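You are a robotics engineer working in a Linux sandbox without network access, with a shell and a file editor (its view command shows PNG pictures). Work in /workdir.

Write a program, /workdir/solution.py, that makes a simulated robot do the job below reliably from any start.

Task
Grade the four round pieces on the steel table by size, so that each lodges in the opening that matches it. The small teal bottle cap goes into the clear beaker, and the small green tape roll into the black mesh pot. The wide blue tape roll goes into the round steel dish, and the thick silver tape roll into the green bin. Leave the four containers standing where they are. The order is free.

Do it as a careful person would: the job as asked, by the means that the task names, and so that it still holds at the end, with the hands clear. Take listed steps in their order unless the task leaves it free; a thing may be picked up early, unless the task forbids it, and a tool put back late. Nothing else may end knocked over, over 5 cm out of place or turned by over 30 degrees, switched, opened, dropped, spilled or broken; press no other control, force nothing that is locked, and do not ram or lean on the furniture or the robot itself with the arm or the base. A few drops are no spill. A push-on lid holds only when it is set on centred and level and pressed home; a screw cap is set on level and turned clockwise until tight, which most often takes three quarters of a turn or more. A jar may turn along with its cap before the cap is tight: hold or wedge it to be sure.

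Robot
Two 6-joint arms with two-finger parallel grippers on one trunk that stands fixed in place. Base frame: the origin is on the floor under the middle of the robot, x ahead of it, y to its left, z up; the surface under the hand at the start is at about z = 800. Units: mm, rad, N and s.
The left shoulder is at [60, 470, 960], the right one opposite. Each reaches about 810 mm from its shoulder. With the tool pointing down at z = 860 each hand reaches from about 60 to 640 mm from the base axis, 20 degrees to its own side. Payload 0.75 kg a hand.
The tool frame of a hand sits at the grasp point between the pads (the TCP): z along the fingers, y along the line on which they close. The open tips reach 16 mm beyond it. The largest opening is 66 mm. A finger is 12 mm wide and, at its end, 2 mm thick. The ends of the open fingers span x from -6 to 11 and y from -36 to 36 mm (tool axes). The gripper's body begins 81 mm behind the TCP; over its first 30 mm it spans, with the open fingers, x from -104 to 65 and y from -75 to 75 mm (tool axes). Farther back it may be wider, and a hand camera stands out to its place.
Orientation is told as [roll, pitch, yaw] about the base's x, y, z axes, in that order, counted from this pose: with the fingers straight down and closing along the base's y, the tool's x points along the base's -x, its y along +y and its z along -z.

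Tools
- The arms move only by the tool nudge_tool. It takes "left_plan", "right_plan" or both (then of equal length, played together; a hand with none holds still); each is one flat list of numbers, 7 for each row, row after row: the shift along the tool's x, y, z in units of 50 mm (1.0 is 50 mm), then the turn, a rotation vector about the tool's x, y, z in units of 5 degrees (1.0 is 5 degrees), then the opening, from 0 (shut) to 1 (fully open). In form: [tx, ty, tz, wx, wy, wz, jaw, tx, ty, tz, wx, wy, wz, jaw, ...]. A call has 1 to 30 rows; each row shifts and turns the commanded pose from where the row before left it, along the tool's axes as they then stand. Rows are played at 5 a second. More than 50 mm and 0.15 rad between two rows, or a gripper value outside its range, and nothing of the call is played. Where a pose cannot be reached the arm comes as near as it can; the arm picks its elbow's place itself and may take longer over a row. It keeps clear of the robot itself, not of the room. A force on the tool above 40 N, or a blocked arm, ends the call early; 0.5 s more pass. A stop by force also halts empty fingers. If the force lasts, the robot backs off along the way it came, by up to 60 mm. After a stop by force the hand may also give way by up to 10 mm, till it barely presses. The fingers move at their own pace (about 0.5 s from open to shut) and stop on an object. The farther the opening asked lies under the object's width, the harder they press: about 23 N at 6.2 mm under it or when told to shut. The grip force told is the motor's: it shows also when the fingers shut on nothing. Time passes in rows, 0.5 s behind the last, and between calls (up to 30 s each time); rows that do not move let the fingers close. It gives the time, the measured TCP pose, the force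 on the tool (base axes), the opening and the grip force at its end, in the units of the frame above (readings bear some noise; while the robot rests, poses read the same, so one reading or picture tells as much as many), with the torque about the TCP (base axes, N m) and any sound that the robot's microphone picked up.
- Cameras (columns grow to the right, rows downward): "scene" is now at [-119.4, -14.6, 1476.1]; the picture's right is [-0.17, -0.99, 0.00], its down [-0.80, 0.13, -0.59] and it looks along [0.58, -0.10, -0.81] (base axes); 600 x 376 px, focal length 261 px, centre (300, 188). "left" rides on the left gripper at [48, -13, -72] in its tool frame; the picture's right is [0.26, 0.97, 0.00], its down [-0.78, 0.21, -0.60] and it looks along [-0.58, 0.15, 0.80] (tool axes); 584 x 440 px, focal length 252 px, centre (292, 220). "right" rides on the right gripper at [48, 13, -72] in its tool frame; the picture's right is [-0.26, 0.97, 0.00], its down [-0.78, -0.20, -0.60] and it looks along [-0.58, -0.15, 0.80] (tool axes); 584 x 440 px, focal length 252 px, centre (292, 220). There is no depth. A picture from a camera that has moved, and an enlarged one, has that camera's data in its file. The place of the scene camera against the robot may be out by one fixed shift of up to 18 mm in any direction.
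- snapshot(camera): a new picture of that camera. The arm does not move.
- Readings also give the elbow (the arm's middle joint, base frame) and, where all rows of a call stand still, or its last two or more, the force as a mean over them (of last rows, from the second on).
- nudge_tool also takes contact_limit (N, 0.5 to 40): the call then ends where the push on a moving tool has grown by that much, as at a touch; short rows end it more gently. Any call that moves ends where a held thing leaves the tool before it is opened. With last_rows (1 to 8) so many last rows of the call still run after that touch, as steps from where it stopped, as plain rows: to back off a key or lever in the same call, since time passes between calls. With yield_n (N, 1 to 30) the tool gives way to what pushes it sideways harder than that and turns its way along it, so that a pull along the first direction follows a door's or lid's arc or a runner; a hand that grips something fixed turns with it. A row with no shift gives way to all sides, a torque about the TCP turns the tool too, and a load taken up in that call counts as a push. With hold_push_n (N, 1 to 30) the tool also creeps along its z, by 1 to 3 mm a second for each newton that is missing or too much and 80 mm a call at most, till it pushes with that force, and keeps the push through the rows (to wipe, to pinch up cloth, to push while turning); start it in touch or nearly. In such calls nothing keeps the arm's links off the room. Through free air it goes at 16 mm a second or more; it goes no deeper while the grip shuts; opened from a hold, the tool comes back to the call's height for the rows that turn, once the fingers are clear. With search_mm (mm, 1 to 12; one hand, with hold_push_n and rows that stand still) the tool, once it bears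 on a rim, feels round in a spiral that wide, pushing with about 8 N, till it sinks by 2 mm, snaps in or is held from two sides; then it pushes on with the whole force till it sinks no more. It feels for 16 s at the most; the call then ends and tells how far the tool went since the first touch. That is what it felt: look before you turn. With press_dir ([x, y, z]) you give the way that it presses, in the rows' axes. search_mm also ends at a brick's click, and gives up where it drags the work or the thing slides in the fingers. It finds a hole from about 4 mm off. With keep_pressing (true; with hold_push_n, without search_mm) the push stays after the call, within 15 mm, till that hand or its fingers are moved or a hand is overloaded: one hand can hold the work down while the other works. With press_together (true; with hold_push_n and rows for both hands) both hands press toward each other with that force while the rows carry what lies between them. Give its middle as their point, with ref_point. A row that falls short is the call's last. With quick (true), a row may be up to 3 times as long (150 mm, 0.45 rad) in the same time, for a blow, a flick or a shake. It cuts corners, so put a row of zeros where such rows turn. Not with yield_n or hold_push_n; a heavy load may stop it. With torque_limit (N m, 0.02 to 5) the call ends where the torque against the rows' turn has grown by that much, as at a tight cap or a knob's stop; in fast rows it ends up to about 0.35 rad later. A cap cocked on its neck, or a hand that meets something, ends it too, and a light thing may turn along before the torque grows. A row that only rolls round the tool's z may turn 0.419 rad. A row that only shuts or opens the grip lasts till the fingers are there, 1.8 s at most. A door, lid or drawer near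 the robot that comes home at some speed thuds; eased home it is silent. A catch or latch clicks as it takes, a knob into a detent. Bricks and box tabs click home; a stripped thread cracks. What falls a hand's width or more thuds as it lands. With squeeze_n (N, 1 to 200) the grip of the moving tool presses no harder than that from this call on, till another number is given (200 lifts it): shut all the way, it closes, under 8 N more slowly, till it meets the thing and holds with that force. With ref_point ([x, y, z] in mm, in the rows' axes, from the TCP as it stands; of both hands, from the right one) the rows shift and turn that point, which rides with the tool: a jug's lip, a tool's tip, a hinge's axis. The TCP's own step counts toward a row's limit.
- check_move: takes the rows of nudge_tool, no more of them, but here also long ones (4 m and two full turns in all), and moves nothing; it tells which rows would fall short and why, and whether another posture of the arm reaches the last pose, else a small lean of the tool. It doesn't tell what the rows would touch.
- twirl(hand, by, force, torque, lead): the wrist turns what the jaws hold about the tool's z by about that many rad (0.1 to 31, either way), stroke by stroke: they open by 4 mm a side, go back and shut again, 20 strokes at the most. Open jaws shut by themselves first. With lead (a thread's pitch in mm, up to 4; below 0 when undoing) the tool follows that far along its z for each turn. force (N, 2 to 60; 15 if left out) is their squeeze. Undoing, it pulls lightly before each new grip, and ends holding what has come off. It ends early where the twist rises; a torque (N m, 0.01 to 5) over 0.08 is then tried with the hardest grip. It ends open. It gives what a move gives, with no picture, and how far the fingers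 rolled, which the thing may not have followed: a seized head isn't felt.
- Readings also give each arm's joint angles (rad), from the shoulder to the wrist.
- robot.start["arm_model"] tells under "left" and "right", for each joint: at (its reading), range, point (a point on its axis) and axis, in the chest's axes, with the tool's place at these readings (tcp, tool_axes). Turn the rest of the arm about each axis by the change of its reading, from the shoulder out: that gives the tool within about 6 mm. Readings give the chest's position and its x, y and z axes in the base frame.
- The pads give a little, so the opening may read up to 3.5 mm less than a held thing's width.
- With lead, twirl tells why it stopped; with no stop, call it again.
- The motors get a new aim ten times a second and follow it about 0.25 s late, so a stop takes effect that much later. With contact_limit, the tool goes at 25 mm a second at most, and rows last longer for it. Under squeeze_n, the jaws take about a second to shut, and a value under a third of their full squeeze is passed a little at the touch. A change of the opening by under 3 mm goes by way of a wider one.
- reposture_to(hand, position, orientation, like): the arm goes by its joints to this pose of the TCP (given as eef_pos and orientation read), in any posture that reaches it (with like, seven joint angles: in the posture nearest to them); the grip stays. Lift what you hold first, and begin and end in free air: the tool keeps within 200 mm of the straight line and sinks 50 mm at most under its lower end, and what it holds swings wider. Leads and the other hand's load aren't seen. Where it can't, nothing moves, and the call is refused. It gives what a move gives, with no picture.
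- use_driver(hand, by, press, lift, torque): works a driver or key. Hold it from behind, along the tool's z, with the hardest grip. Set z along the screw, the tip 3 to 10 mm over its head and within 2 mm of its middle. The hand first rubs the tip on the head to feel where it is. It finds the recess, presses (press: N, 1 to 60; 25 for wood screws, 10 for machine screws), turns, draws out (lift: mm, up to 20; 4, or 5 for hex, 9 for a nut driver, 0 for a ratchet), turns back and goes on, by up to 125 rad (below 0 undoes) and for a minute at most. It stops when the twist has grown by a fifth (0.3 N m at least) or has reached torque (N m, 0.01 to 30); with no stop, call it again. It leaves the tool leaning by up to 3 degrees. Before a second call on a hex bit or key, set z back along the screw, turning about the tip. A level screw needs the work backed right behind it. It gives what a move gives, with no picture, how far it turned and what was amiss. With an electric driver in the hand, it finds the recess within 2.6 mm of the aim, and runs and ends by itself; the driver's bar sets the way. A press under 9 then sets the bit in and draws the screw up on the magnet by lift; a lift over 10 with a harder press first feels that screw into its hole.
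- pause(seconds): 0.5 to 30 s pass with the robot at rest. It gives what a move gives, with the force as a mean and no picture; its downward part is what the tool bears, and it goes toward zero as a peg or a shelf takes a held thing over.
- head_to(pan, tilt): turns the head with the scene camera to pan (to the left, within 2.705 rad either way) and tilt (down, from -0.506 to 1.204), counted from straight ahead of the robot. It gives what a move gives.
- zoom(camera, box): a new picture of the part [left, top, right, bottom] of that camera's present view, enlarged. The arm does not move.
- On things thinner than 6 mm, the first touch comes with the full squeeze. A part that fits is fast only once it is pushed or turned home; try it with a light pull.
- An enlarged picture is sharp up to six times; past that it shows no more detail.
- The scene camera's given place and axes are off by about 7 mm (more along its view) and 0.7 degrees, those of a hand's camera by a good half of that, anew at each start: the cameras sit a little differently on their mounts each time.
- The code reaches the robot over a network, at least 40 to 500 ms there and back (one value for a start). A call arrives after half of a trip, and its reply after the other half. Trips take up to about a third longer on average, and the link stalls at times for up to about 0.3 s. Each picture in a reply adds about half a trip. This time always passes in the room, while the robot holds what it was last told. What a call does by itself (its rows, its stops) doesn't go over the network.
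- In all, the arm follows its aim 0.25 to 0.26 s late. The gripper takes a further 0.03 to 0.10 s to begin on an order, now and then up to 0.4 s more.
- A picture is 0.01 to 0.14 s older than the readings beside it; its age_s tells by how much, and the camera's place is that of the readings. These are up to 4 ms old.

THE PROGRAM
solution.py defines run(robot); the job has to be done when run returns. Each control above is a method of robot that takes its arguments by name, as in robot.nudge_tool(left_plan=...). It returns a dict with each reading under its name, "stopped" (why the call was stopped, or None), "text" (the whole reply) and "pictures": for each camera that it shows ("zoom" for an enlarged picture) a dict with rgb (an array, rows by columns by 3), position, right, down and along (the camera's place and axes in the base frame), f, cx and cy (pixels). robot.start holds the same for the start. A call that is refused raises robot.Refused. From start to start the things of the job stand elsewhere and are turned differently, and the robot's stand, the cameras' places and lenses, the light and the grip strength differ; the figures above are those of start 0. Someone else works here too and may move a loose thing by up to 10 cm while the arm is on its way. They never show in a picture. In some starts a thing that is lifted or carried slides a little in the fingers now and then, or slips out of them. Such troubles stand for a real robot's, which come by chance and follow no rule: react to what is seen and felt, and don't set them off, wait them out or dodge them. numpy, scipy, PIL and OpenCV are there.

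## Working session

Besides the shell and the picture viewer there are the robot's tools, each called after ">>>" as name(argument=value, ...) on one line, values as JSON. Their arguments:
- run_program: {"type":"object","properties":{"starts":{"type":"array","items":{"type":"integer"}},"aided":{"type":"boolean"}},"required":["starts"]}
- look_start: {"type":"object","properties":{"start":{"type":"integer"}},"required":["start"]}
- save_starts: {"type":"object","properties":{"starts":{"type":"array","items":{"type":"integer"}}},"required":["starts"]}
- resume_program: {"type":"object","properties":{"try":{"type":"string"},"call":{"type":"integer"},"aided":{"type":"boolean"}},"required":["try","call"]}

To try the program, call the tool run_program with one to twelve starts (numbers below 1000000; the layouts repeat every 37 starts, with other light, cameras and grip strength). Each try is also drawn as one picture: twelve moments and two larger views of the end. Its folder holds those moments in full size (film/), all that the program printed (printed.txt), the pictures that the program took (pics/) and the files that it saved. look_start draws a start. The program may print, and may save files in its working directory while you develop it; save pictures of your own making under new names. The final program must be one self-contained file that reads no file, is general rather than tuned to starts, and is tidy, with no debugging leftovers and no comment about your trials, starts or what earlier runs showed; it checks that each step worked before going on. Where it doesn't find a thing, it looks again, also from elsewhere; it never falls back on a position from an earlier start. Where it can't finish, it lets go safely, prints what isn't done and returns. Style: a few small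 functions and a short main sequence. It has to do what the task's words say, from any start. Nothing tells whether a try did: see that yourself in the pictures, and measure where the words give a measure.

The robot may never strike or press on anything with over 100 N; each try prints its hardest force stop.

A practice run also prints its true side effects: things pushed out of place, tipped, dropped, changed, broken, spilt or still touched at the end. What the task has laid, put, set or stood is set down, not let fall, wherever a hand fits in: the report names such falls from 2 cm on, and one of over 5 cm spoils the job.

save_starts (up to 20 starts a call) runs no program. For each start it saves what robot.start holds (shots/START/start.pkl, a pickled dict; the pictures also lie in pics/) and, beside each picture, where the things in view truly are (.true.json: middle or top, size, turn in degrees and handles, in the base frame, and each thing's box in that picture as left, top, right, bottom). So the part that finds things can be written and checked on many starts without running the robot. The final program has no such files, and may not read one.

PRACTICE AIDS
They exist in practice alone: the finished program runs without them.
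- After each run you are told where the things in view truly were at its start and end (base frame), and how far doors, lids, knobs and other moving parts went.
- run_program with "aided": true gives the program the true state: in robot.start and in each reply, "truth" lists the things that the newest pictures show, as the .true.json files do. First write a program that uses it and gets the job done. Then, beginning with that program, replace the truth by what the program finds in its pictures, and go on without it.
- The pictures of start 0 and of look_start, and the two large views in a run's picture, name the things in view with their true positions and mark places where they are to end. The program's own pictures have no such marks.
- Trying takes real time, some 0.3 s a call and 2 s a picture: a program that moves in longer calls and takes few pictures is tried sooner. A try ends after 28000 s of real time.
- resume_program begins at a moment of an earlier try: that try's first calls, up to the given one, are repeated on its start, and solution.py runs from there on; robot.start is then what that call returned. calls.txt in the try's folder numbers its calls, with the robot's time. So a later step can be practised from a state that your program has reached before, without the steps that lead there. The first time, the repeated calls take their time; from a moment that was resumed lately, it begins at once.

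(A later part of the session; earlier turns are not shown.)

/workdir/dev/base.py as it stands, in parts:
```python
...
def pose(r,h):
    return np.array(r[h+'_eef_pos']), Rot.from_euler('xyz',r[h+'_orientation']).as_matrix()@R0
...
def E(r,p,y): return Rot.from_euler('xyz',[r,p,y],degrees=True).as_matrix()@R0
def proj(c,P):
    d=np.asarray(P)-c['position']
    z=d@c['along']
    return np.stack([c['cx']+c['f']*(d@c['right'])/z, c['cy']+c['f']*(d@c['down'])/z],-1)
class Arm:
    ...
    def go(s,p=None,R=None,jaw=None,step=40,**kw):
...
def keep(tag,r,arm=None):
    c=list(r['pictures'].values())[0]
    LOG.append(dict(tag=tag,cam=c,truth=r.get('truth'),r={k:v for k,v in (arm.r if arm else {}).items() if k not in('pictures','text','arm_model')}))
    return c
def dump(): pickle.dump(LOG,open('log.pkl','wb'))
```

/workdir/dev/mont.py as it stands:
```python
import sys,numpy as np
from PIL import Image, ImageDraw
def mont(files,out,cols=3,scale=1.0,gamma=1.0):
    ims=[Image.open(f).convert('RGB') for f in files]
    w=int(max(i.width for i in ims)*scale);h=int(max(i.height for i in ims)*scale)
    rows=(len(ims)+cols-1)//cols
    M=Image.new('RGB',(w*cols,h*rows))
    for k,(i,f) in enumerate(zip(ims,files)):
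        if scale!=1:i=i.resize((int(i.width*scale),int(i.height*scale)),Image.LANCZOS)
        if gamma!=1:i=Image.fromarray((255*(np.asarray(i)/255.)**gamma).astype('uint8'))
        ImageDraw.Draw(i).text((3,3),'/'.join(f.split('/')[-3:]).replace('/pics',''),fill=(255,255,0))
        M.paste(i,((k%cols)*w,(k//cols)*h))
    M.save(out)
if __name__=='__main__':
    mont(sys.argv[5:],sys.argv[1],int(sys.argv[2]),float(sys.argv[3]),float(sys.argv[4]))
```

```bash
cd /workdir; grep -E "^(left|right) t" runs/004_start0/printed.txt | cut -c1-170 | head -48; python3 dev/mont.py pics/m.png 5 0.65 0.8 $(ls runs/004_start0/pics/*.png | grep -v 000_)
```

```text
left t 3.5 cmd [ 300.  100. 1100.] err [ 0.8  1.6 -1.9] [ 0.6 -0.7  0.5] F [-9.7, 16.0, -10.7] open 66.0 0.1 
left t 7.4 cmd [ 300.    0. 1020.] err [2.5 1.6 0.9] [ 0.9 -1.1 -0.3] F [1.2, -1.4, 5.4] open 0.0 17.8 
left t 8.4 cmd [ 300.    0. 1020.] err [ 2.7  0.6 -0.6] [ 0.8 -0.8 -0.1] F [1.1, -0.2, 6.7] open 0.0 18.2 
left t 12.6 cmd [ 300.  300. 1100.] err [ 1.1 -2.5 -6.4] [0.7 0.6 0.4] F [-1.5, 0.1, -7.6] open 65.6 0.0 
right t 15.1 cmd [ 400.  -81. 1000.] err [-0.3 -2.6  0.4] [-0.5 -0.2 -0.3] F [-17.6, -19.7, -9.1] open 66.0 0.2 
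right t 16.1 cmd [ 400.  -81. 1000.] err [ 0.2 -1.9 -0.1] [-0.4 -0.3 -0.1] F [-14.6, -17.1, -7.2] open 66.0 0.0 
right t 18.1 cmd [400. -81. 920.] err [1.5 0.3 6.7] [-0.  -0.7 -0. ] F [4.3, 3.1, 7.3] open 66.0 0.0 
right t 19.1 cmd [400. -81. 920.] err [1.1 0.1 5.3] [-0.  -0.7  0.1] F [3.1, 3.7, 5.9] open 66.0 0.1 
right t 21.1 cmd [400. -81. 870.] err [1.8 0.8 6. ] [-0.  -0.7  0.1] F [2.3, 4.3, 5.9] open 66.0 0.0 
right t 22.2 cmd [400. -81. 870.] err [1.6 0.6 4.7] [-0.  -0.7  0.1] F [2.6, 3.6, 5.5] open 66.0 0.1 
right t 24.3 cmd [400. -81. 828.] err [2.2 1.7 5.6] [ 0.1 -0.6  0.1] F [2.7, 4.6, 5.2] open 66.0 0.0 
right t 25.5 cmd [400. -81. 828.] err [2.3 1.  4.6] [ 0.1 -0.6  0.1] F [2.8, 2.7, 5.6] open 66.0 0.1 
right t 28.2 cmd [400. -81. 828.] err [2.6 0.  2.9] [ 0.1 -0.5  0.3] F [5.8, 6.4, 6.6] open 39.2 13.3 
right t 31.0 cmd [400. -81. 960.] err [  1.1  -1.7 -21.4] [-2.1  1.3  0.1] F [-0.9, -1.5, -9.0] open 39.2 13.4 
right t 33.6 cmd [506. -71. 960.] err [-2.7 -0.7 -1.4] [-0.7  0.4  0.2] F [-21.4, -19.8, -4.8] open 39.2 13.7 
right t 34.9 cmd [506. -71. 960.] err [-2.  -0.2 -1.1] [-0.7  0.4  0.2] F [-19.9, -17.9, -4.7] open 39.2 13.5 
right t 37.0 cmd [506. -71. 925.] err [0.6 1.4 4.8] [-0.  -0.2  0.3] F [4.3, 5.3, 6.7] open 39.2 14.1 
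right t 38.1 cmd [506. -71. 925.] err [0.6 1.1 3.7] [-0.1 -0.2  0.1] F [3.9, 5.6, 7.0] open 39.2 13.1 
right t 40.5 cmd [506. -71. 905.] err [0.9 1.3 5. ] [-0.  -0.3  0.1] F [4.1, 4.2, 6.5] open 39.2 13.2 
right t 41.7 cmd [506. -71. 905.] err [0.8 1.  4.3] [-0.  -0.3  0.1] F [4.1, 3.6, 6.0] open 39.2 14.1 
right t 43.8 cmd [506. -71. 905.] err [0.9 0.6 3.4] [-0.1 -0.2  0.1] F [4.3, 4.5, 5.9] open 46.0 0.0 
right t 45.8 cmd [506. -71. 960.] err [ -0.4  -1.  -10.4] [-1.   0.7  0. ] F [-15.0, -13.7, -7.4] open 46.0 0.1 
right t 48.7 cmd [ 391.1 -159.4  960. ] err [  3.6   0.2 -11.9] [-0.9  0.6  0.1] F [16.1, 13.9, 0.2] open 33.2 0.0 
right t 49.9 cmd [ 391.1 -159.4  960. ] err [  3.3   0.1 -11.9] [-0.9  0.6  0.1] F [15.8, 12.0, 0.4] open 33.2 0.1 
right t 52.0 cmd [ 391.1 -159.4  870. ] err [2.5 0.2 6.3] [ 0.3 -0.6  0.2] F [4.0, 3.1, 5.3] open 33.2 0.0 
right t 53.0 cmd [ 391.1 -159.4  870. ] err [2.7 0.1 5.8] [ 0.3 -0.6  0.2] F [2.8, 2.5, 5.3] open 33.2 0.0 
right t 55.3 cmd [ 391.1 -159.4  823. ] err [2.8 0.8 5.8] [ 0.3 -0.5  0.3] F [2.5, 3.0, 6.1] open 33.2 0.2 
right t 56.5 cmd [ 391.1 -159.4  823. ] err [3.1 0.8 4.6] [ 0.3 -0.5  0.3] F [2.5, 3.0, 6.0] open 33.2 0.1 
right t 58.8 cmd [ 391.1 -159.4  823. ] err [ 2.8 -0.5  2.7] [ 0.1 -0.6  0.2] F [0.7, 0.3, 5.4] open 14.0 17.5 
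right t 61.6 cmd [ 391.1 -159.4  960. ] err [ -0.1  -2.9 -18.6] [-1.6  1.1  0.1] F [-0.6, -0.4, -9.5] open 13.8 17.3 
right t 65.3 cmd [ 596.  -170.4  960. ] err [-1.3  1.7 -0.6] [-0.4  0.2  0.3] F [-30.8, -16.5, -9.0] open 13.8 17.8 
right t 66.4 cmd [ 596.  -170.4  960. ] err [-0.9  1.7 -0.6] [-0.3  0.2  0.4] F [-30.5, -16.1, -7.9] open 13.8 17.9 
right t 68.5 cmd [ 596.  -170.4  912. ] err [-1.3  1.8 46.6] [-0.3  0.3  0.3] F [-24.7, -14.7, -8.9] open 13.8 17.5 stopped in row 2 (right hand): the force on the tool c
right t 69.5 cmd [ 594.7 -168.6  958.6] err [0.3 0.1 6. ] [ 0.1 -0.2 -0.2] F [-30.8, -16.0, -8.5] open 13.8 18.0 
right t 71.4 cmd [ 594.7 -168.6  958.6] err [ 1.  -0.3  6.5] [ 0.  -0.2 -0.2] F [-14.4, -8.9, -2.2] open 21.8 0.1 
right t 73.1 cmd [ 596.  -170.4  960. ] err [0.1 0.4 5.6] [-0.  -0.1 -0.1] F [-26.7, -14.9, -7.9] open 21.8 0.0 
right t 75.8 cmd [ 396.  -263.4  960. ] err [ 5.8 -0.7 -2.7] [-0.3  0.3 -0. ] F [14.6, 7.6, 0.9] open 52.8 0.0 
right t 76.9 cmd [ 396.  -263.4  960. ] err [ 4.1 -1.8 -3.2] [-0.4  0.4  0. ] F [15.0, 8.1, 1.5] open 52.8 0.1 
right t 78.9 cmd [ 396.  -263.4  900. ] err [ 4.5  0.2 11.5] [ 0.5 -1.1 -0.4] F [3.2, 0.0, 5.7] open 52.8 0.1 
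right t 80.0 cmd [ 396.  -263.4  900. ] err [ 4.1  0.4 10.1] [ 0.5 -1.1 -0.5] F [2.7, 1.3, 6.5] open 52.8 0.1 
right t 82.2 cmd [ 396.  -263.4  840. ] err [ 4.7  1.3 11.6] [ 0.5 -1.1 -0.4] F [3.6, 2.2, 5.9] open 52.8 0.0 
right t 83.4 cmd [ 396.  -263.4  840. ] err [ 4.8  1.5 11.1] [ 0.5 -1.1 -0.4] F [2.8, 1.2, 5.7] open 52.8 0.0 
right t 85.4 cmd [ 396.  -263.4  840. ] err [ 4.   1.1 10. ] [ 0.5 -0.9 -0.4] F [-4.8, -2.5, 3.3] open 18.4 22.9 
right t 88.3 cmd [ 396.  -263.4 1000. ] err [ -0.3  -2.4 -11.2] [-0.9  1.4 -0.5] F [-0.2, -0.3, -12.1] open 18.4 22.6 
right t 92.7 cmd [ 676.8 -413.2 1000. ] err [-40.5  22.7   7. ] [0.7 0.9 7.5] F [-1.9, 0.6, 0.9] open 18.2 22.7 
right t 94.0 cmd [ 676.8 -413.2 1000. ] err [-40.6  22.6   6.5] [0.6 1.  7.5] F [0.0, 0.8, 2.5] open 18.2 22.9 
right t 95.8 cmd [ 676.8 -413.2  880. ] err [-40.1  22.3 105. ] [0.5 2.8 7.4] F [-0.6, -0.4, -5.7] open 18.4 23.4 stopped in row 1 (right hand): the force on the tool cha
right t 96.9 cmd [ 636.7 -390.9  985. ] err [ 0.  -0.1  0.2] [0. 0. 0.] F [7.2, 1.2, -3.6] open 18.4 22.9 
```

View /workdir/pics/m.png

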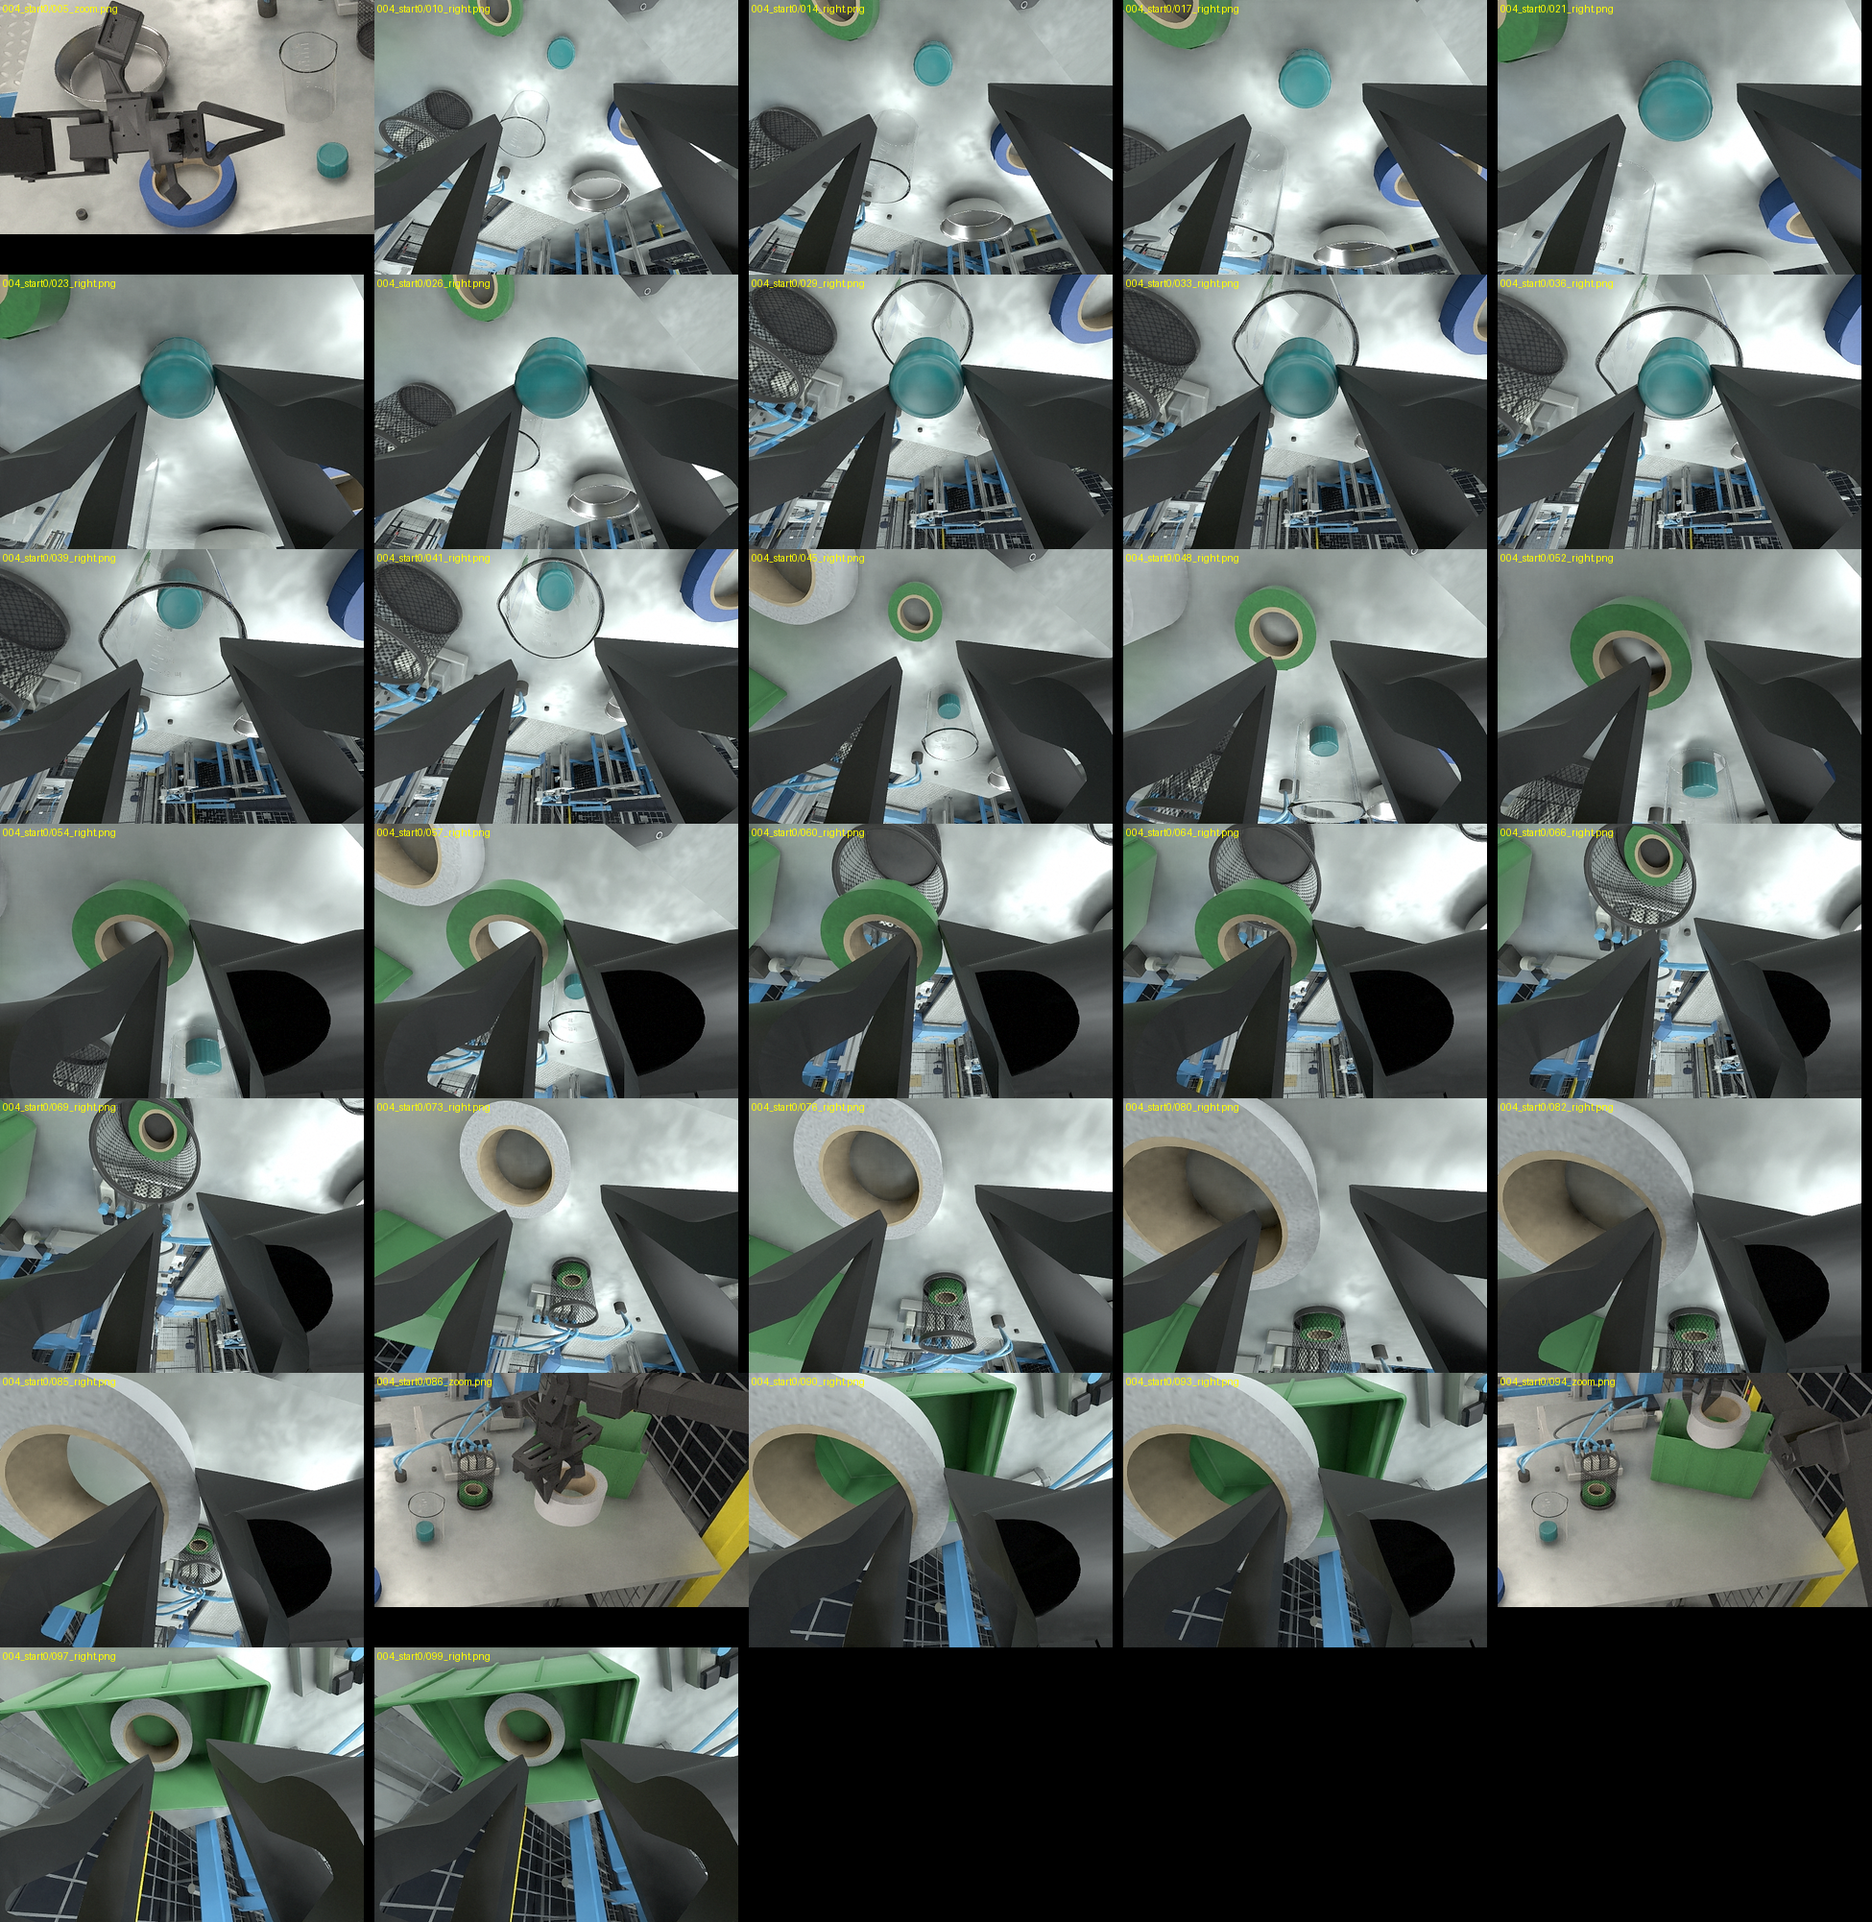

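```bash
cd /workdir; cat > dev/reach.py <<'EOF'
import json,numpy as np
pairs=[('lid','lab beaker',935),('insulating tape','pen pot',935),('masking tape','steel parts dish',890),('duct tape','green parts bin',990)]
def tilt(d,z,lim=578):
    for t in range(0,90):
        a=np.radians(t)
        if np.hypot(d-200*np.sin(a),z+200*np.cos(a)-960)<lim:return t
for s in range(20):
    T={t['name']:np.array(t['centre']) for t in json.load(open(f'shots/{s}/pics/000_scene.true.json'))['things']}
    line=f'{s:2d} '
    for a,b,z in pairs:
        o=[]
        for h,y in(('L',470),('R',-470)):
            dp=np.hypot(*(T[a][:2]-[60,y]));dc=np.hypot(*(T[b][:2]-[60,y]))
            o.append((max(dp,dc),h,dp,dc))
        _,h,dp,dc=min(o)
        line+=f'| {h} {dp:4.0f} {dc:4.0f} t{tilt(dp,900)!s:>3}{tilt(dc,z)!s:>3} '
    print(line)
EOF
python3 dev/reach.py
python3 - <<'EOF'
import pickle,numpy as np,cv2,sys
sys.path.insert(0,'/workdir/dev')
from base import *
outs=[]
for f,tag,ax in(('/workdir/runs/004_start0/log.pkl','side',0),('/workdir/runs/003_start0/log.pkl','front0',1)):
    e=[e for e in pickle.load(open(f,'rb')) if e['tag']==tag][0]
    p,R=pose(e['r'],'left');c=e['cam']
    k=4
    zz,aa=np.meshgrid(np.arange(-200,40,1/k),np.arange(-125,100,1/k))
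    P=p+zz[...,None]*R[:,2]+aa[...,None]*R[:,ax]
    uv=proj(c,P).astype('float32')
    im=cv2.remap(c['rgb'],uv[...,0],uv[...,1],cv2.INTER_CUBIC)
    im=(255*(im/255)**.6).astype('uint8')
    for z in range(-200,40,20):
        cv2.line(im,((z+200)*k,0),((z+200)*k,900),(255,0,0),1);cv2.putText(im,str(z),((z+200)*k+2,12),0,.45,(255,0,0))
    for a in range(-120,100,20):
        cv2.line(im,(0,(a+125)*k),(960,(a+125)*k),(255,0,0),1);cv2.putText(im,str(a),(2,(a+125)*k-2),0,.45,(255,0,0))
    outs.append(im)
cv2.imwrite('/workdir/pics/m.png',np.hstack(outs)[...,::-1])
EOF
```

```text
 0 | R  517  598 t  0 14 | R  453  614 t  0 18 | L  504  606 t  0 13 | R  392  595 t  0 18 
 1 | L  572  695 t  4 41 | R  429  583 t  0  9 | L  485  624 t  0 18 | R  327  561 t  0  9 
 2 | L  519  649 t  0 28 | R  443  612 t  0 17 | L  335  530 t  0  0 | R  340  567 t  0 11 
 3 | R  493  557 t  0  2 | R  403  553 t  0  1 | L  457  585 t  0  7 | R  280  526 t  0  0 
 4 | L  508  532 t  0  0 | R  472  607 t  0 16 | L  311  615 t  0 15 | R  262  478 t  0  0 
 5 | R  637  609 t 22 17 | L  601  705 t 12 45 | L  355  571 t  0  3 | R  356  509 t  0  0 
 6 | R  480  674 t  0 35 | R  421  501 t  0  0 | L  497  599 t  0 11 | R  311  514 t  0  0 
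 7 | L  534  560 t  0  3 | R  456  637 t  0 24 | L  401  639 t  0 22 | R  283  582 t  0 15 
 8 | L  527  584 t  0 10 | R  443  636 t  0 24 | L  382  632 t  0 20 | R  349  454 t  0  0 
 9 | L  424  506 t  0  0 | L  572  574 t  4  7 | L  323  467 t  0  0 | R  388  547 t  0  5 
10 | L  553  700 t  0 43 | R  455  589 t  0 11 | L  490  601 t  0 11 | R  314  577 t  0 13 
11 | L  474  490 t  0  0 | R  561  638 t  1 25 | L  324  572 t  0  3 | R  325  482 t  0  0 
12 | R  517  613 t  0 18 | R  434  514 t  0  0 | L  372  453 t  0  0 | R  250  467 t  0  0 
13 | R  530  628 t  0 22 | R  407  504 t  0  0 | L  376  628 t  0 19 | R  261  487 t  0  0 
14 | R  517  682 t  0 37 | R  450  499 t  0  0 | L  449  577 t  0  4 | R  285  490 t  0  0 
15 | L  484  520 t  0  0 | R  415  614 t  0 18 | L  323  603 t  0 12 | R  299  472 t  0  0 
16 | L  569  590 t  3 12 | R  525  718 t  0 49 | L  449  735 t  0 53 | R  358  536 t  0  2 
17 | R  478  569 t  0  6 | R  407  586 t  0 10 | L  441  471 t  0  0 | R  243  483 t  0  0 
18 | L  459  609 t  0 17 | L  528  556 t  0  2 | L  393  504 t  0  0 | R  422  558 t  0  8 
19 | R  509  685 t  0 38 | R  564  574 t  1  7 | L  476  606 t  0 12 | R  274  494 t  0  0 
```

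View /workdir/pics/m.png

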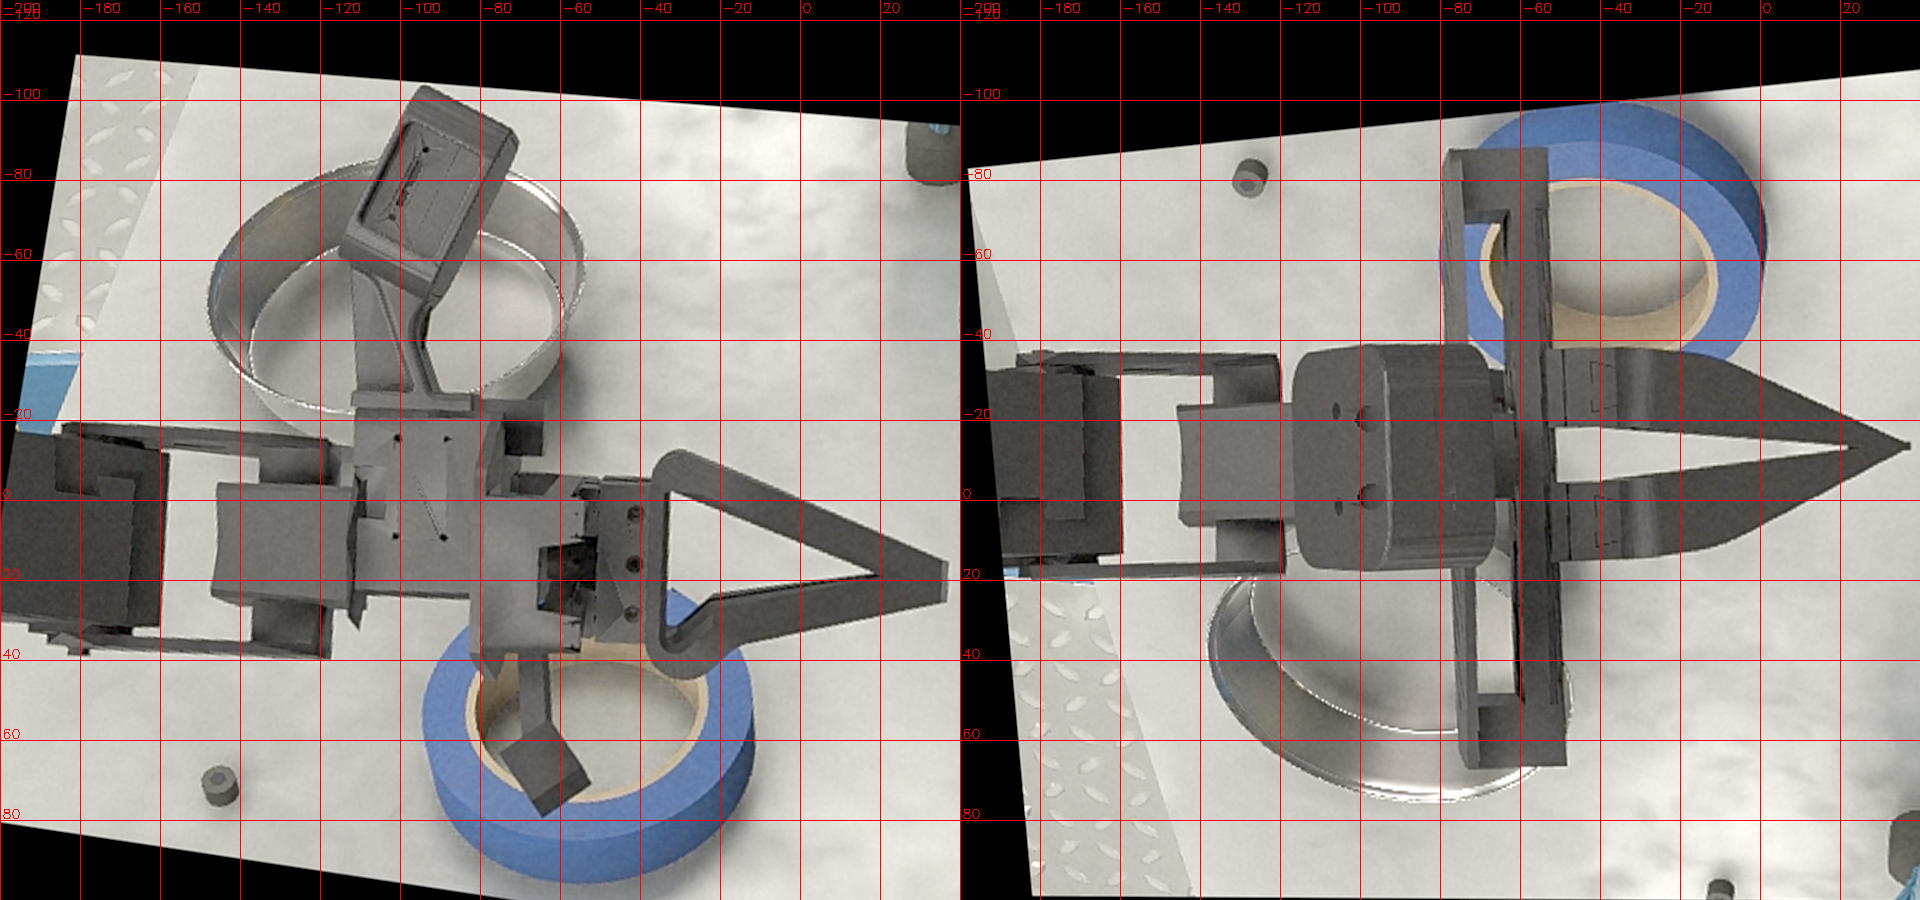

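```bash
cd /workdir && cat dev/base.py > solution.py; cat >> solution.py <<'EOF'
def tilt_for(d,z,lim=575):
    for t in range(0,60):
        a=np.radians(t)
        if np.hypot(d-200*np.sin(a),z+200*np.cos(a)-960)<lim:break
    return t
def run(robot):
    A={h:Arm(robot,h) for h in('left','right')}
    T={t['name']:np.array(t['centre']) for t in robot.start['truth']}
    S={'left':np.array([60,470.]),'right':np.array([60,-470.])}
    def park(h):
        s=np.sign(S[h][1]);A[h].go([250,s*450,1120],E(0,0,0),1)
    for h in A:park(h)
    robot.head_to(pan=-0.15,tilt=0.85)
    r=robot.snapshot(camera='scene');c=keep('scene',r)
    k=900/c['f'];w,hh=600/k,376/k
    for i in(-1,0):
        for j in(-1,0):
            keep('tile',robot.zoom(camera='scene',box=[300+i*w,188+j*hh,300+(i+1)*w,188+(j+1)*hh]))
    u,v=proj(c,T['green parts bin']);k=1200/c['f'];w,hh=300/k,188/k
    keep('binzoom',robot.zoom(camera='scene',box=[u-w,v-hh,u+w,v+hh]))
    pairs=[('lid','lab beaker',935),('insulating tape','pen pot',935),('masking tape','steel parts dish',890),('duct tape','green parts bin',990)]
    last=None
    for a,b,z in pairs:
        h=min(S,key=lambda h:max(np.hypot(*(T[a][:2]-S[h])),np.hypot(*(T[b][:2]-S[h]))))
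        if last and last!=h:park(last)
        last=h;arm=A[h]
        t=max(tilt_for(np.hypot(*(T[a][:2]-S[h])),900),tilt_for(np.hypot(*(T[b][:2]-S[h])),z))
        for n,zs in((a,(990,900 if a!='duct tape' else 920)),(b,(max(990,z+40),z+10))):
            d=T[n][:2]-S[h];y=np.degrees(np.arctan2(d[1],d[0]));R=E(0,-t,y)
            for zz in zs:
                arm.go([*T[n][:2],zz],R);keep(n,robot.snapshot(camera=h),arm)
            arm.go([*T[n][:2],1010],R)
    dump()
EOF
```

```text
(no output)
```

>>> run_program(starts=[0,1,2,3,5,6,7,10,14,16,17,19], aided=true)

```text
start 0: the program ran to its end; ended at 67 s after 51 calls; force stops 0; side effects: none; picture: runs/005_start0/film.png
truly, at the start (base frame, mm): lid middle [400.0, -81.0, 812.0], turned -90.0 degrees; lab beaker middle [506.0, -71.0, 847.0], turned 103.0 degrees; insulating tape middle [406.0, -177.0, 809.0], turned 130.0 degrees; pen pot middle [606.0, -190.0, 849.0], turned 35.0 degrees; masking tape middle [395.0, 94.0, 812.0], turned 61.0 degrees; steel parts dish middle [593.0, 181.0, 821.0], turned 38.0 degrees; duct tape middle [416.0, -307.0, 824.0], turned 14.0 degrees; green parts bin middle [655.0, -456.0, 862.0], turned -27.0 degrees
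truly, at the end (base frame, mm): lid middle [400.0, -81.0, 812.0], turned -90.0 degrees; lab beaker middle [506.0, -71.0, 847.0], turned 103.0 degrees; insulating tape middle [406.0, -177.0, 809.0], turned 130.0 degrees; pen pot middle [606.0, -190.0, 849.0], turned 35.0 degrees; masking tape middle [395.0, 94.0, 812.0], turned 61.0 degrees; steel parts dish middle [593.0, 181.0, 821.0], turned 38.0 degrees; duct tape middle [416.0, -307.0, 824.0], turned 14.0 degrees; green parts bin middle [655.0, -456.0, 862.0], turned -27.0 degrees
. -71. 990.] err [-2.4  0.5 -0.2] [-0.5  0.   0.3] F [-23.1, -20.3, -8.4] open 66.0 0.0 
right t 19.2 cmd [506. -71. 945.] err [-0.6  1.3 -8.4] [-1.1  0.6  0.3] F [16.2, 15.2, 4.4] open 66.0 0.2 
right t 21.1 cmd [ 506.  -71. 1010.] err [-0.4  0.5 -1.1] [-0.5 -0.1  0.1] F [-24.2, -20.5, -10.5] open 66.0 0.1 
right t 22.9 cmd [ 406. -177.  990.] err [  1.7   2.3 -10. ] [-1.2  1.   0.2] F [12.8, 11.8, 2.7] open 66.0 0.0 
right t 25.1 cmd [ 406. -177.  900.] err [1.7 1.4 6.2] [ 0.1 -0.4  0.2] F [1.7, 2.7, 6.0] open 66.0 0.0 
right t 27.1 cmd [ 406. -177. 1010.] err [ -0.1  -2.2 -15.9] [-1.6  1.3 -0.2] F [-0.8, -1.3, -8.9] open 66.0 0.1 
right t 29.5 cmd [ 606. -190.  990.] err [-2.6  0.4 -0.3] [-0.2  0.2  0.4] F [-30.0, -15.6, -9.2] open 66.0 0.0 
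right t 31.3 cmd [ 606. -190.  945.] err [-1.1  0.4 -4.9] [-0.5  0.6  0.3] F [16.0, 8.4, 4.6] open 66.0 0.1 
right t 33.4 cmd [ 606. -190. 1010.] err [-1.1  0.   0.4] [-0.2  0.1  0.2] F [-27.7, -14.3, -8.7] open 66.0 0.1 
right t 36.8 cmd [ 250. -450. 1120.] err [ 1.8  1.9 -0.5] [ 0.2 -0.6  0.3] F [8.9, 1.8, 8.3] open 66.0 0.0 
left t 39.9 cmd [395.  94. 990.] err [-0.5  5.4 -2.3] [ 1.  -0.3  0.5] F [-10.4, 10.1, -3.2] open 66.0 0.0 
left t 42.1 cmd [395.  94. 900.] err [2.7 0.5 4.1] [ 0.4 -0.6  0.1] F [1.6, -1.6, 5.6] open 66.0 0.3 
left t 44.1 cmd [ 395.   94. 1010.] err [  1.6   2.1 -20.5] [2.2 0.9 0.3] F [0.2, 0.1, -7.9] open 66.0 0.1 
left t 46.2 cmd [593. 181. 990.] err [-0.4 -1.3  2. ] [ 0.4 -0.2 -0.4] F [-21.3, 11.3, -6.0] open 66.0 0.0 
left t 48.3 cmd [593. 181. 900.] err [  0.2   0.2 -15.9] [ 1.3  1.5 -0.3] F [21.9, -11.7, 0.5] open 66.0 0.1 
left t 50.5 cmd [ 593.  181. 1010.] err [-0.4  0.9 -5.1] [ 0.3 -0.3 -0. ] F [-8.7, 5.0, -1.9] open 66.0 0.1 
left t 54.0 cmd [ 250.  450. 1120.] err [ 2.6 -0.5 -6.8] [ 0.1 -0.7 -0.2] F [8.1, -1.9, 6.0] open 66.0 0.1 
right t 56.3 cmd [ 416. -307.  990.] err [-4.9 -3.1  0.6] [-0.3  0.3 -0.6] F [-10.4, -6.8, -3.0] open 66.0 0.0 
right t 58.2 cmd [ 416. -307.  920.] err [2.2 0.7 7.7] [ 0.1 -0.7 -0.3] F [2.6, 0.2, 6.5] open 66.0 0.0 
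right t 60.3 cmd [ 416. -307. 1010.] err [ -0.9  -1.4 -12.6] [-1.   1.2 -0.3] F [-0.4, -0.6, -9.0] open 66.0 0.1 
right t 62.9 cmd [ 655. -456. 1030.] err [-0.8  1.5  0.5] [ 0.4 -0.   0.4] F [-32.3, -0.9, -11.5] open 66.0 0.2 
right t 64.6 cmd [ 655. -456. 1000.] err [ 1.8  0.8 -8.1] [0.2 1.1 0.3] F [23.3, 1.1, 6.4] open 66.0 0.1 
right t 66.5 cmd [ 655. -456. 1010.] err [  0.6   0.5 -12. ] [0.2 1.3 0.3] F [-18.7, -0.2, -9.4] open 66.0 0.0

start 1: the program ran to its end; ended at 68 s after 52 calls; force stops 0; side effects: none; picture: runs/005_start1/film.png
truly, at the start (base frame, mm): lid middle [400.0, 10.0, 812.0], turned -90.0 degrees; lab beaker middle [591.0, 22.0, 847.0], turned -61.0 degrees; insulating tape middle [411.0, -223.0, 809.0], turned -121.0 degrees; pen pot middle [507.0, -96.0, 849.0], turned 175.0 degrees; masking tape middle [410.0, 134.0, 812.0], turned -92.0 degrees; steel parts dish middle [635.0, 227.0, 821.0], turned 23.0 degrees; duct tape middle [382.0, -411.0, 824.0], turned -43.0 degrees; green parts bin middle [615.0, -391.0, 862.0], turned 169.0 degrees
truly, at the end (base frame, mm): lid middle [400.0, 10.0, 812.0], turned -90.0 degrees; lab beaker middle [591.0, 22.0, 847.0], turned -61.0 degrees; insulating tape middle [411.0, -223.0, 809.0], turned -121.0 degrees; pen pot middle [507.0, -96.0, 849.0], turned 175.0 degrees; masking tape middle [410.0, 134.0, 812.0], turned -92.0 degrees; steel parts dish middle [635.0, 227.0, 821.0], turned 23.0 degrees; duct tape middle [382.0, -411.0, 824.0], turned -43.0 degrees; green parts bin middle [615.0, -391.0, 862.0], turned 169.0 degrees
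[591.  22. 945.] err [-1.7 -1.7  3.4] [-0.4  0.2 -0.2] F [7.8, -7.1, 5.1] open 65.9 0.0 
left t 21.9 cmd [ 591.   22. 1010.] err [-2.1 -1.1  1.4] [-0.4  0.2 -0.2] F [-25.0, 21.2, -7.4] open 65.9 0.1 
left t 25.6 cmd [ 250.  450. 1120.] err [ 2.4 -1.1 -2. ] [-1.3 -0.2 -0.1] F [9.9, -1.3, 7.2] open 65.9 0.0 
right t 28.0 cmd [ 411. -223.  990.] err [-3.  -4.   1.4] [ 0.   0.4 -0.6] F [-11.4, -8.1, -3.9] open 65.9 0.0 
right t 29.9 cmd [ 411. -223.  900.] err [2.4 0.8 8.2] [ 0.5 -0.5 -0.4] F [2.5, 0.8, 6.1] open 65.9 0.2 
right t 31.7 cmd [ 411. -223. 1010.] err [ -1.7  -1.5 -15.6] [-0.9  1.7 -0.3] F [-0.4, -0.3, -8.5] open 65.9 0.0 
right t 33.6 cmd [507. -96. 990.] err [-0.2 -1.9  1.3] [-0.1  0.1 -0.4] F [-24.6, -20.8, -9.3] open 65.9 0.1 
right t 35.4 cmd [507. -96. 945.] err [  0.9  -0.2 -12.2] [-0.8  1.3 -0.3] F [21.6, 18.0, 4.6] open 65.9 0.2 
right t 37.1 cmd [ 507.  -96. 1010.] err [ 0.4 -0.3  0.5] [ 0.1  0.2 -0.2] F [-21.4, -17.8, -8.3] open 65.9 0.1 
right t 40.4 cmd [ 250. -450. 1120.] err [3.7 1.8 0.8] [ 0.7 -0.1  0.3] F [10.0, 1.4, 8.8] open 65.9 0.0 
left t 43.3 cmd [410. 134. 990.] err [-3.1  5.3  3. ] [-0.2  0.3  0.4] F [-11.8, 11.0, -3.2] open 65.9 0.1 
left t 45.2 cmd [410. 134. 900.] err [ 1.4 -1.1  8.9] [-0.8 -0.5  0.1] F [3.0, -1.8, 5.9] open 65.9 0.0 
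left t 47.1 cmd [ 410.  134. 1010.] err [ -3.    1.7 -17. ] [ 0.9  1.3 -0.1] F [-0.7, 1.0, -8.5] open 65.9 0.1 
left t 49.4 cmd [635. 227. 990.] err [-3.5 -1.1 -0.5] [-0.9  0.5 -0.2] F [-27.6, 11.3, -8.8] open 65.9 0.1 
left t 51.3 cmd [635. 227. 900.] err [ -2.7  -0.8 -16.7] [-0.3  1.9  0.1] F [26.5, -12.0, 0.1] open 65.9 0.0 
left t 53.3 cmd [ 635.  227. 1010.] err [-3.1  0.8 -1.6] [-0.9  0.4 -0.2] F [-19.9, 7.6, -6.4] open 65.9 0.0 
left t 56.8 cmd [ 250.  450. 1120.] err [ 2.1  1.  -2.8] [-1.1 -0.3 -0.2] F [9.4, -2.4, 7.5] open 65.9 0.1 
right t 58.6 cmd [ 382. -411.  990.] err [-2.5  1.   6.5] [ 0.7 -0.4 -0.6] F [2.4, -0.9, 7.0] open 65.9 0.1 
right t 60.2 cmd [ 382. -411.  920.] err [-0.6  1.1  5.4] [ 0.6 -0.4 -0.4] F [2.5, 0.0, 7.3] open 65.9 0.1 
right t 62.2 cmd [ 382. -411. 1010.] err [ -2.7   1.1 -11.9] [ 0.2  1.6 -0.2] F [-0.6, 1.1, -9.0] open 65.9 0.0 
right t 64.3 cmd [ 615. -391. 1030.] err [-2.7  0.  -2.2] [0.6 0.3 0.2] F [-30.4, -3.6, -10.8] open 65.9 0.0 
right t 65.8 cmd [ 615. -391. 1000.] err [  0.4   0.2 -15.1] [0.5 1.6 0. ] F [25.8, 4.4, 6.7] open 65.9 0.0 
right t 67.5 cmd [ 615. -391. 1010.] err [ -0.5   0.  -14.4] [0.5 1.5 0.1] F [-10.7, -0.7, -6.6] open 65.9 0.0

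start 2: the program ran to its end; ended at 56 s after 52 calls; force stops 0; side effects: none; picture: runs/005_start2/film.png
truly, at the start (base frame, mm): lid middle [350.0, 39.0, 812.0], turned -90.0 degrees; lab beaker middle [562.0, 58.0, 847.0], turned 171.0 degrees; insulating tape middle [381.0, -165.0, 809.0], turned -63.0 degrees; pen pot middle [514.0, -60.0, 849.0], turned -64.0 degrees; masking tape middle [336.0, 280.0, 812.0], turned 129.0 degrees; steel parts dish middle [542.0, 250.0, 821.0], turned -60.0 degrees; duct tape middle [354.0, -299.0, 824.0], turned -85.0 degrees; green parts bin middle [611.0, -336.0, 862.0], turned -177.0 degrees
truly, at the end (base frame, mm): lid middle [350.0, 39.0, 812.0], turned -90.0 degrees; lab beaker middle [562.0, 58.0, 847.0], turned 171.0 degrees; insulating tape middle [381.0, -165.0, 809.0], turned -63.0 degrees; pen pot middle [514.0, -60.0, 849.0], turned -64.0 degrees; masking tape middle [336.0, 280.0, 812.0], turned 129.0 degrees; steel parts dish middle [542.0, 250.0, 821.0], turned -60.0 degrees; duct tape middle [354.0, -299.0, 824.0], turned -85.0 degrees; green parts bin middle [611.0, -336.0, 862.0], turned -177.0 degrees
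n 66.0 0.1 
left t 16.7 cmd [562.  58. 945.] err [ -1.8  -1.7 -19.3] [ 1.   1.7 -0.3] F [22.3, -18.1, 1.1] open 66.0 0.1 
left t 18.0 cmd [ 562.   58. 1010.] err [-0.9 -0.7 -0.3] [-0.2  0.2 -0.2] F [-23.0, 17.8, -8.0] open 66.0 0.0 
left t 21.3 cmd [ 250.  450. 1120.] err [ 4.1 -0.5  0.3] [-1.   0.  -0.5] F [8.4, -1.1, 7.2] open 66.0 0.1 
right t 23.7 cmd [ 381. -165.  990.] err [-2.7 -2.8  2.3] [ 0.2  0.6 -0.4] F [-8.9, -9.7, -3.4] open 66.0 0.1 
right t 25.2 cmd [ 381. -165.  900.] err [0.  1.4 8.3] [ 0.9 -0.2 -0.2] F [2.4, 2.1, 5.9] open 66.0 0.0 
right t 26.7 cmd [ 381. -165. 1010.] err [ -2.9  -1.1 -14.8] [-0.7  1.5  0.1] F [-0.2, 0.6, -7.9] open 66.0 0.0 
right t 28.4 cmd [514. -60. 990.] err [-5.1 -2.3  1.3] [0.1 0.5 0.3] F [-20.5, -18.1, -7.5] open 66.0 0.0 
right t 30.1 cmd [514. -60. 945.] err [-2.2 -0.2 -9.1] [-0.5  1.1  0.1] F [15.8, 14.4, 3.6] open 66.0 0.1 
right t 31.4 cmd [ 514.  -60. 1010.] err [-2.1 -0.5  0. ] [0.1 0.3 0.2] F [-21.4, -19.1, -7.6] open 66.0 0.0 
right t 34.6 cmd [ 250. -450. 1120.] err [ 2.7  1.  -0.9] [0.9 0.2 0.1] F [9.9, 1.5, 7.8] open 66.0 0.1 
left t 36.6 cmd [336. 280. 990.] err [-4.5  2.9  0.3] [-0.2  0.   0.3] F [-9.0, 7.3, -2.2] open 66.0 0.1 
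left t 38.1 cmd [336. 280. 900.] err [ 1.2 -1.3  5.1] [-0.8 -0.6  0.2] F [1.8, -1.2, 6.0] open 66.0 0.0 
left t 39.5 cmd [ 336.  280. 1010.] err [-1.1  0.  -9.3] [ 0.3  1.  -0.1] F [0.4, -0.9, -6.5] open 66.0 0.1 
left t 41.4 cmd [542. 250. 990.] err [-3.  -1.8  1.4] [-0.5  0.3 -0.6] F [-21.6, 8.6, -6.9] open 66.0 0.0 
left t 42.9 cmd [542. 250. 900.] err [-0.2 -2.1  7.5] [-0.6 -0.3 -0.2] F [2.3, -1.0, 5.6] open 66.0 0.1 
left t 44.4 cmd [ 542.  250. 1010.] err [-1.   0.3  2.6] [-0.5 -0.  -0.2] F [-23.1, 9.3, -8.3] open 66.0 0.0 
left t 47.0 cmd [ 250.  450. 1120.] err [ 3.9 -0.7  0.7] [-0.7  0.2 -0.2] F [8.8, -1.4, 6.7] open 66.0 0.2 
right t 49.0 cmd [ 354. -299.  990.] err [0.2 0.2 2.3] [ 0.6  0.3 -0.5] F [-3.2, -2.5, 2.7] open 66.0 0.1 
right t 50.3 cmd [ 354. -299.  920.] err [1.3 2.9 5.9] [ 0.7 -0.4 -0.2] F [2.2, 0.6, 6.2] open 66.0 0.0 
right t 51.8 cmd [ 354. -299. 1010.] err [-1.   0.4 -9. ] [-0.1  1.3 -0.2] F [0.5, 0.7, -8.1] open 66.0 0.1 
right t 53.9 cmd [ 611. -336. 1030.] err [-3.7  1.9 -3.2] [0.7 0.4 0.4] F [-24.3, -6.0, -9.1] open 66.0 0.1 
right t 55.0 cmd [ 611. -336. 1000.] err [  0.1   2.  -14.6] [0.4 1.5 0.2] F [23.8, 5.7, 5.2] open 66.0 0.1 
right t 56.0 cmd [ 611. -336. 1010.] err [ -0.9   1.8 -17.2] [0.4 1.7 0.2] F [-12.1, -2.1, -7.7] open 66.0 0.0

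start 3: the program ran to its end; ended at 52 s after 51 calls; force stops 0; side effects: none; picture: runs/005_start3/film.png
truly, at the start (base frame, mm): lid middle [350.0, -71.0, 812.0], turned -90.0 degrees; lab beaker middle [456.0, -78.0, 847.0], turned 141.0 degrees; insulating tape middle [370.0, -212.0, 809.0], turned 137.0 degrees; pen pot middle [540.0, -195.0, 849.0], turned 1.0 degrees; masking tape middle [348.0, 115.0, 812.0], turned 63.0 degrees; steel parts dish middle [566.0, 177.0, 821.0], turned -18.0 degrees; duct tape middle [336.0, -518.0, 824.0], turned 1.0 degrees; green parts bin middle [571.0, -346.0, 862.0], turned -102.0 degrees
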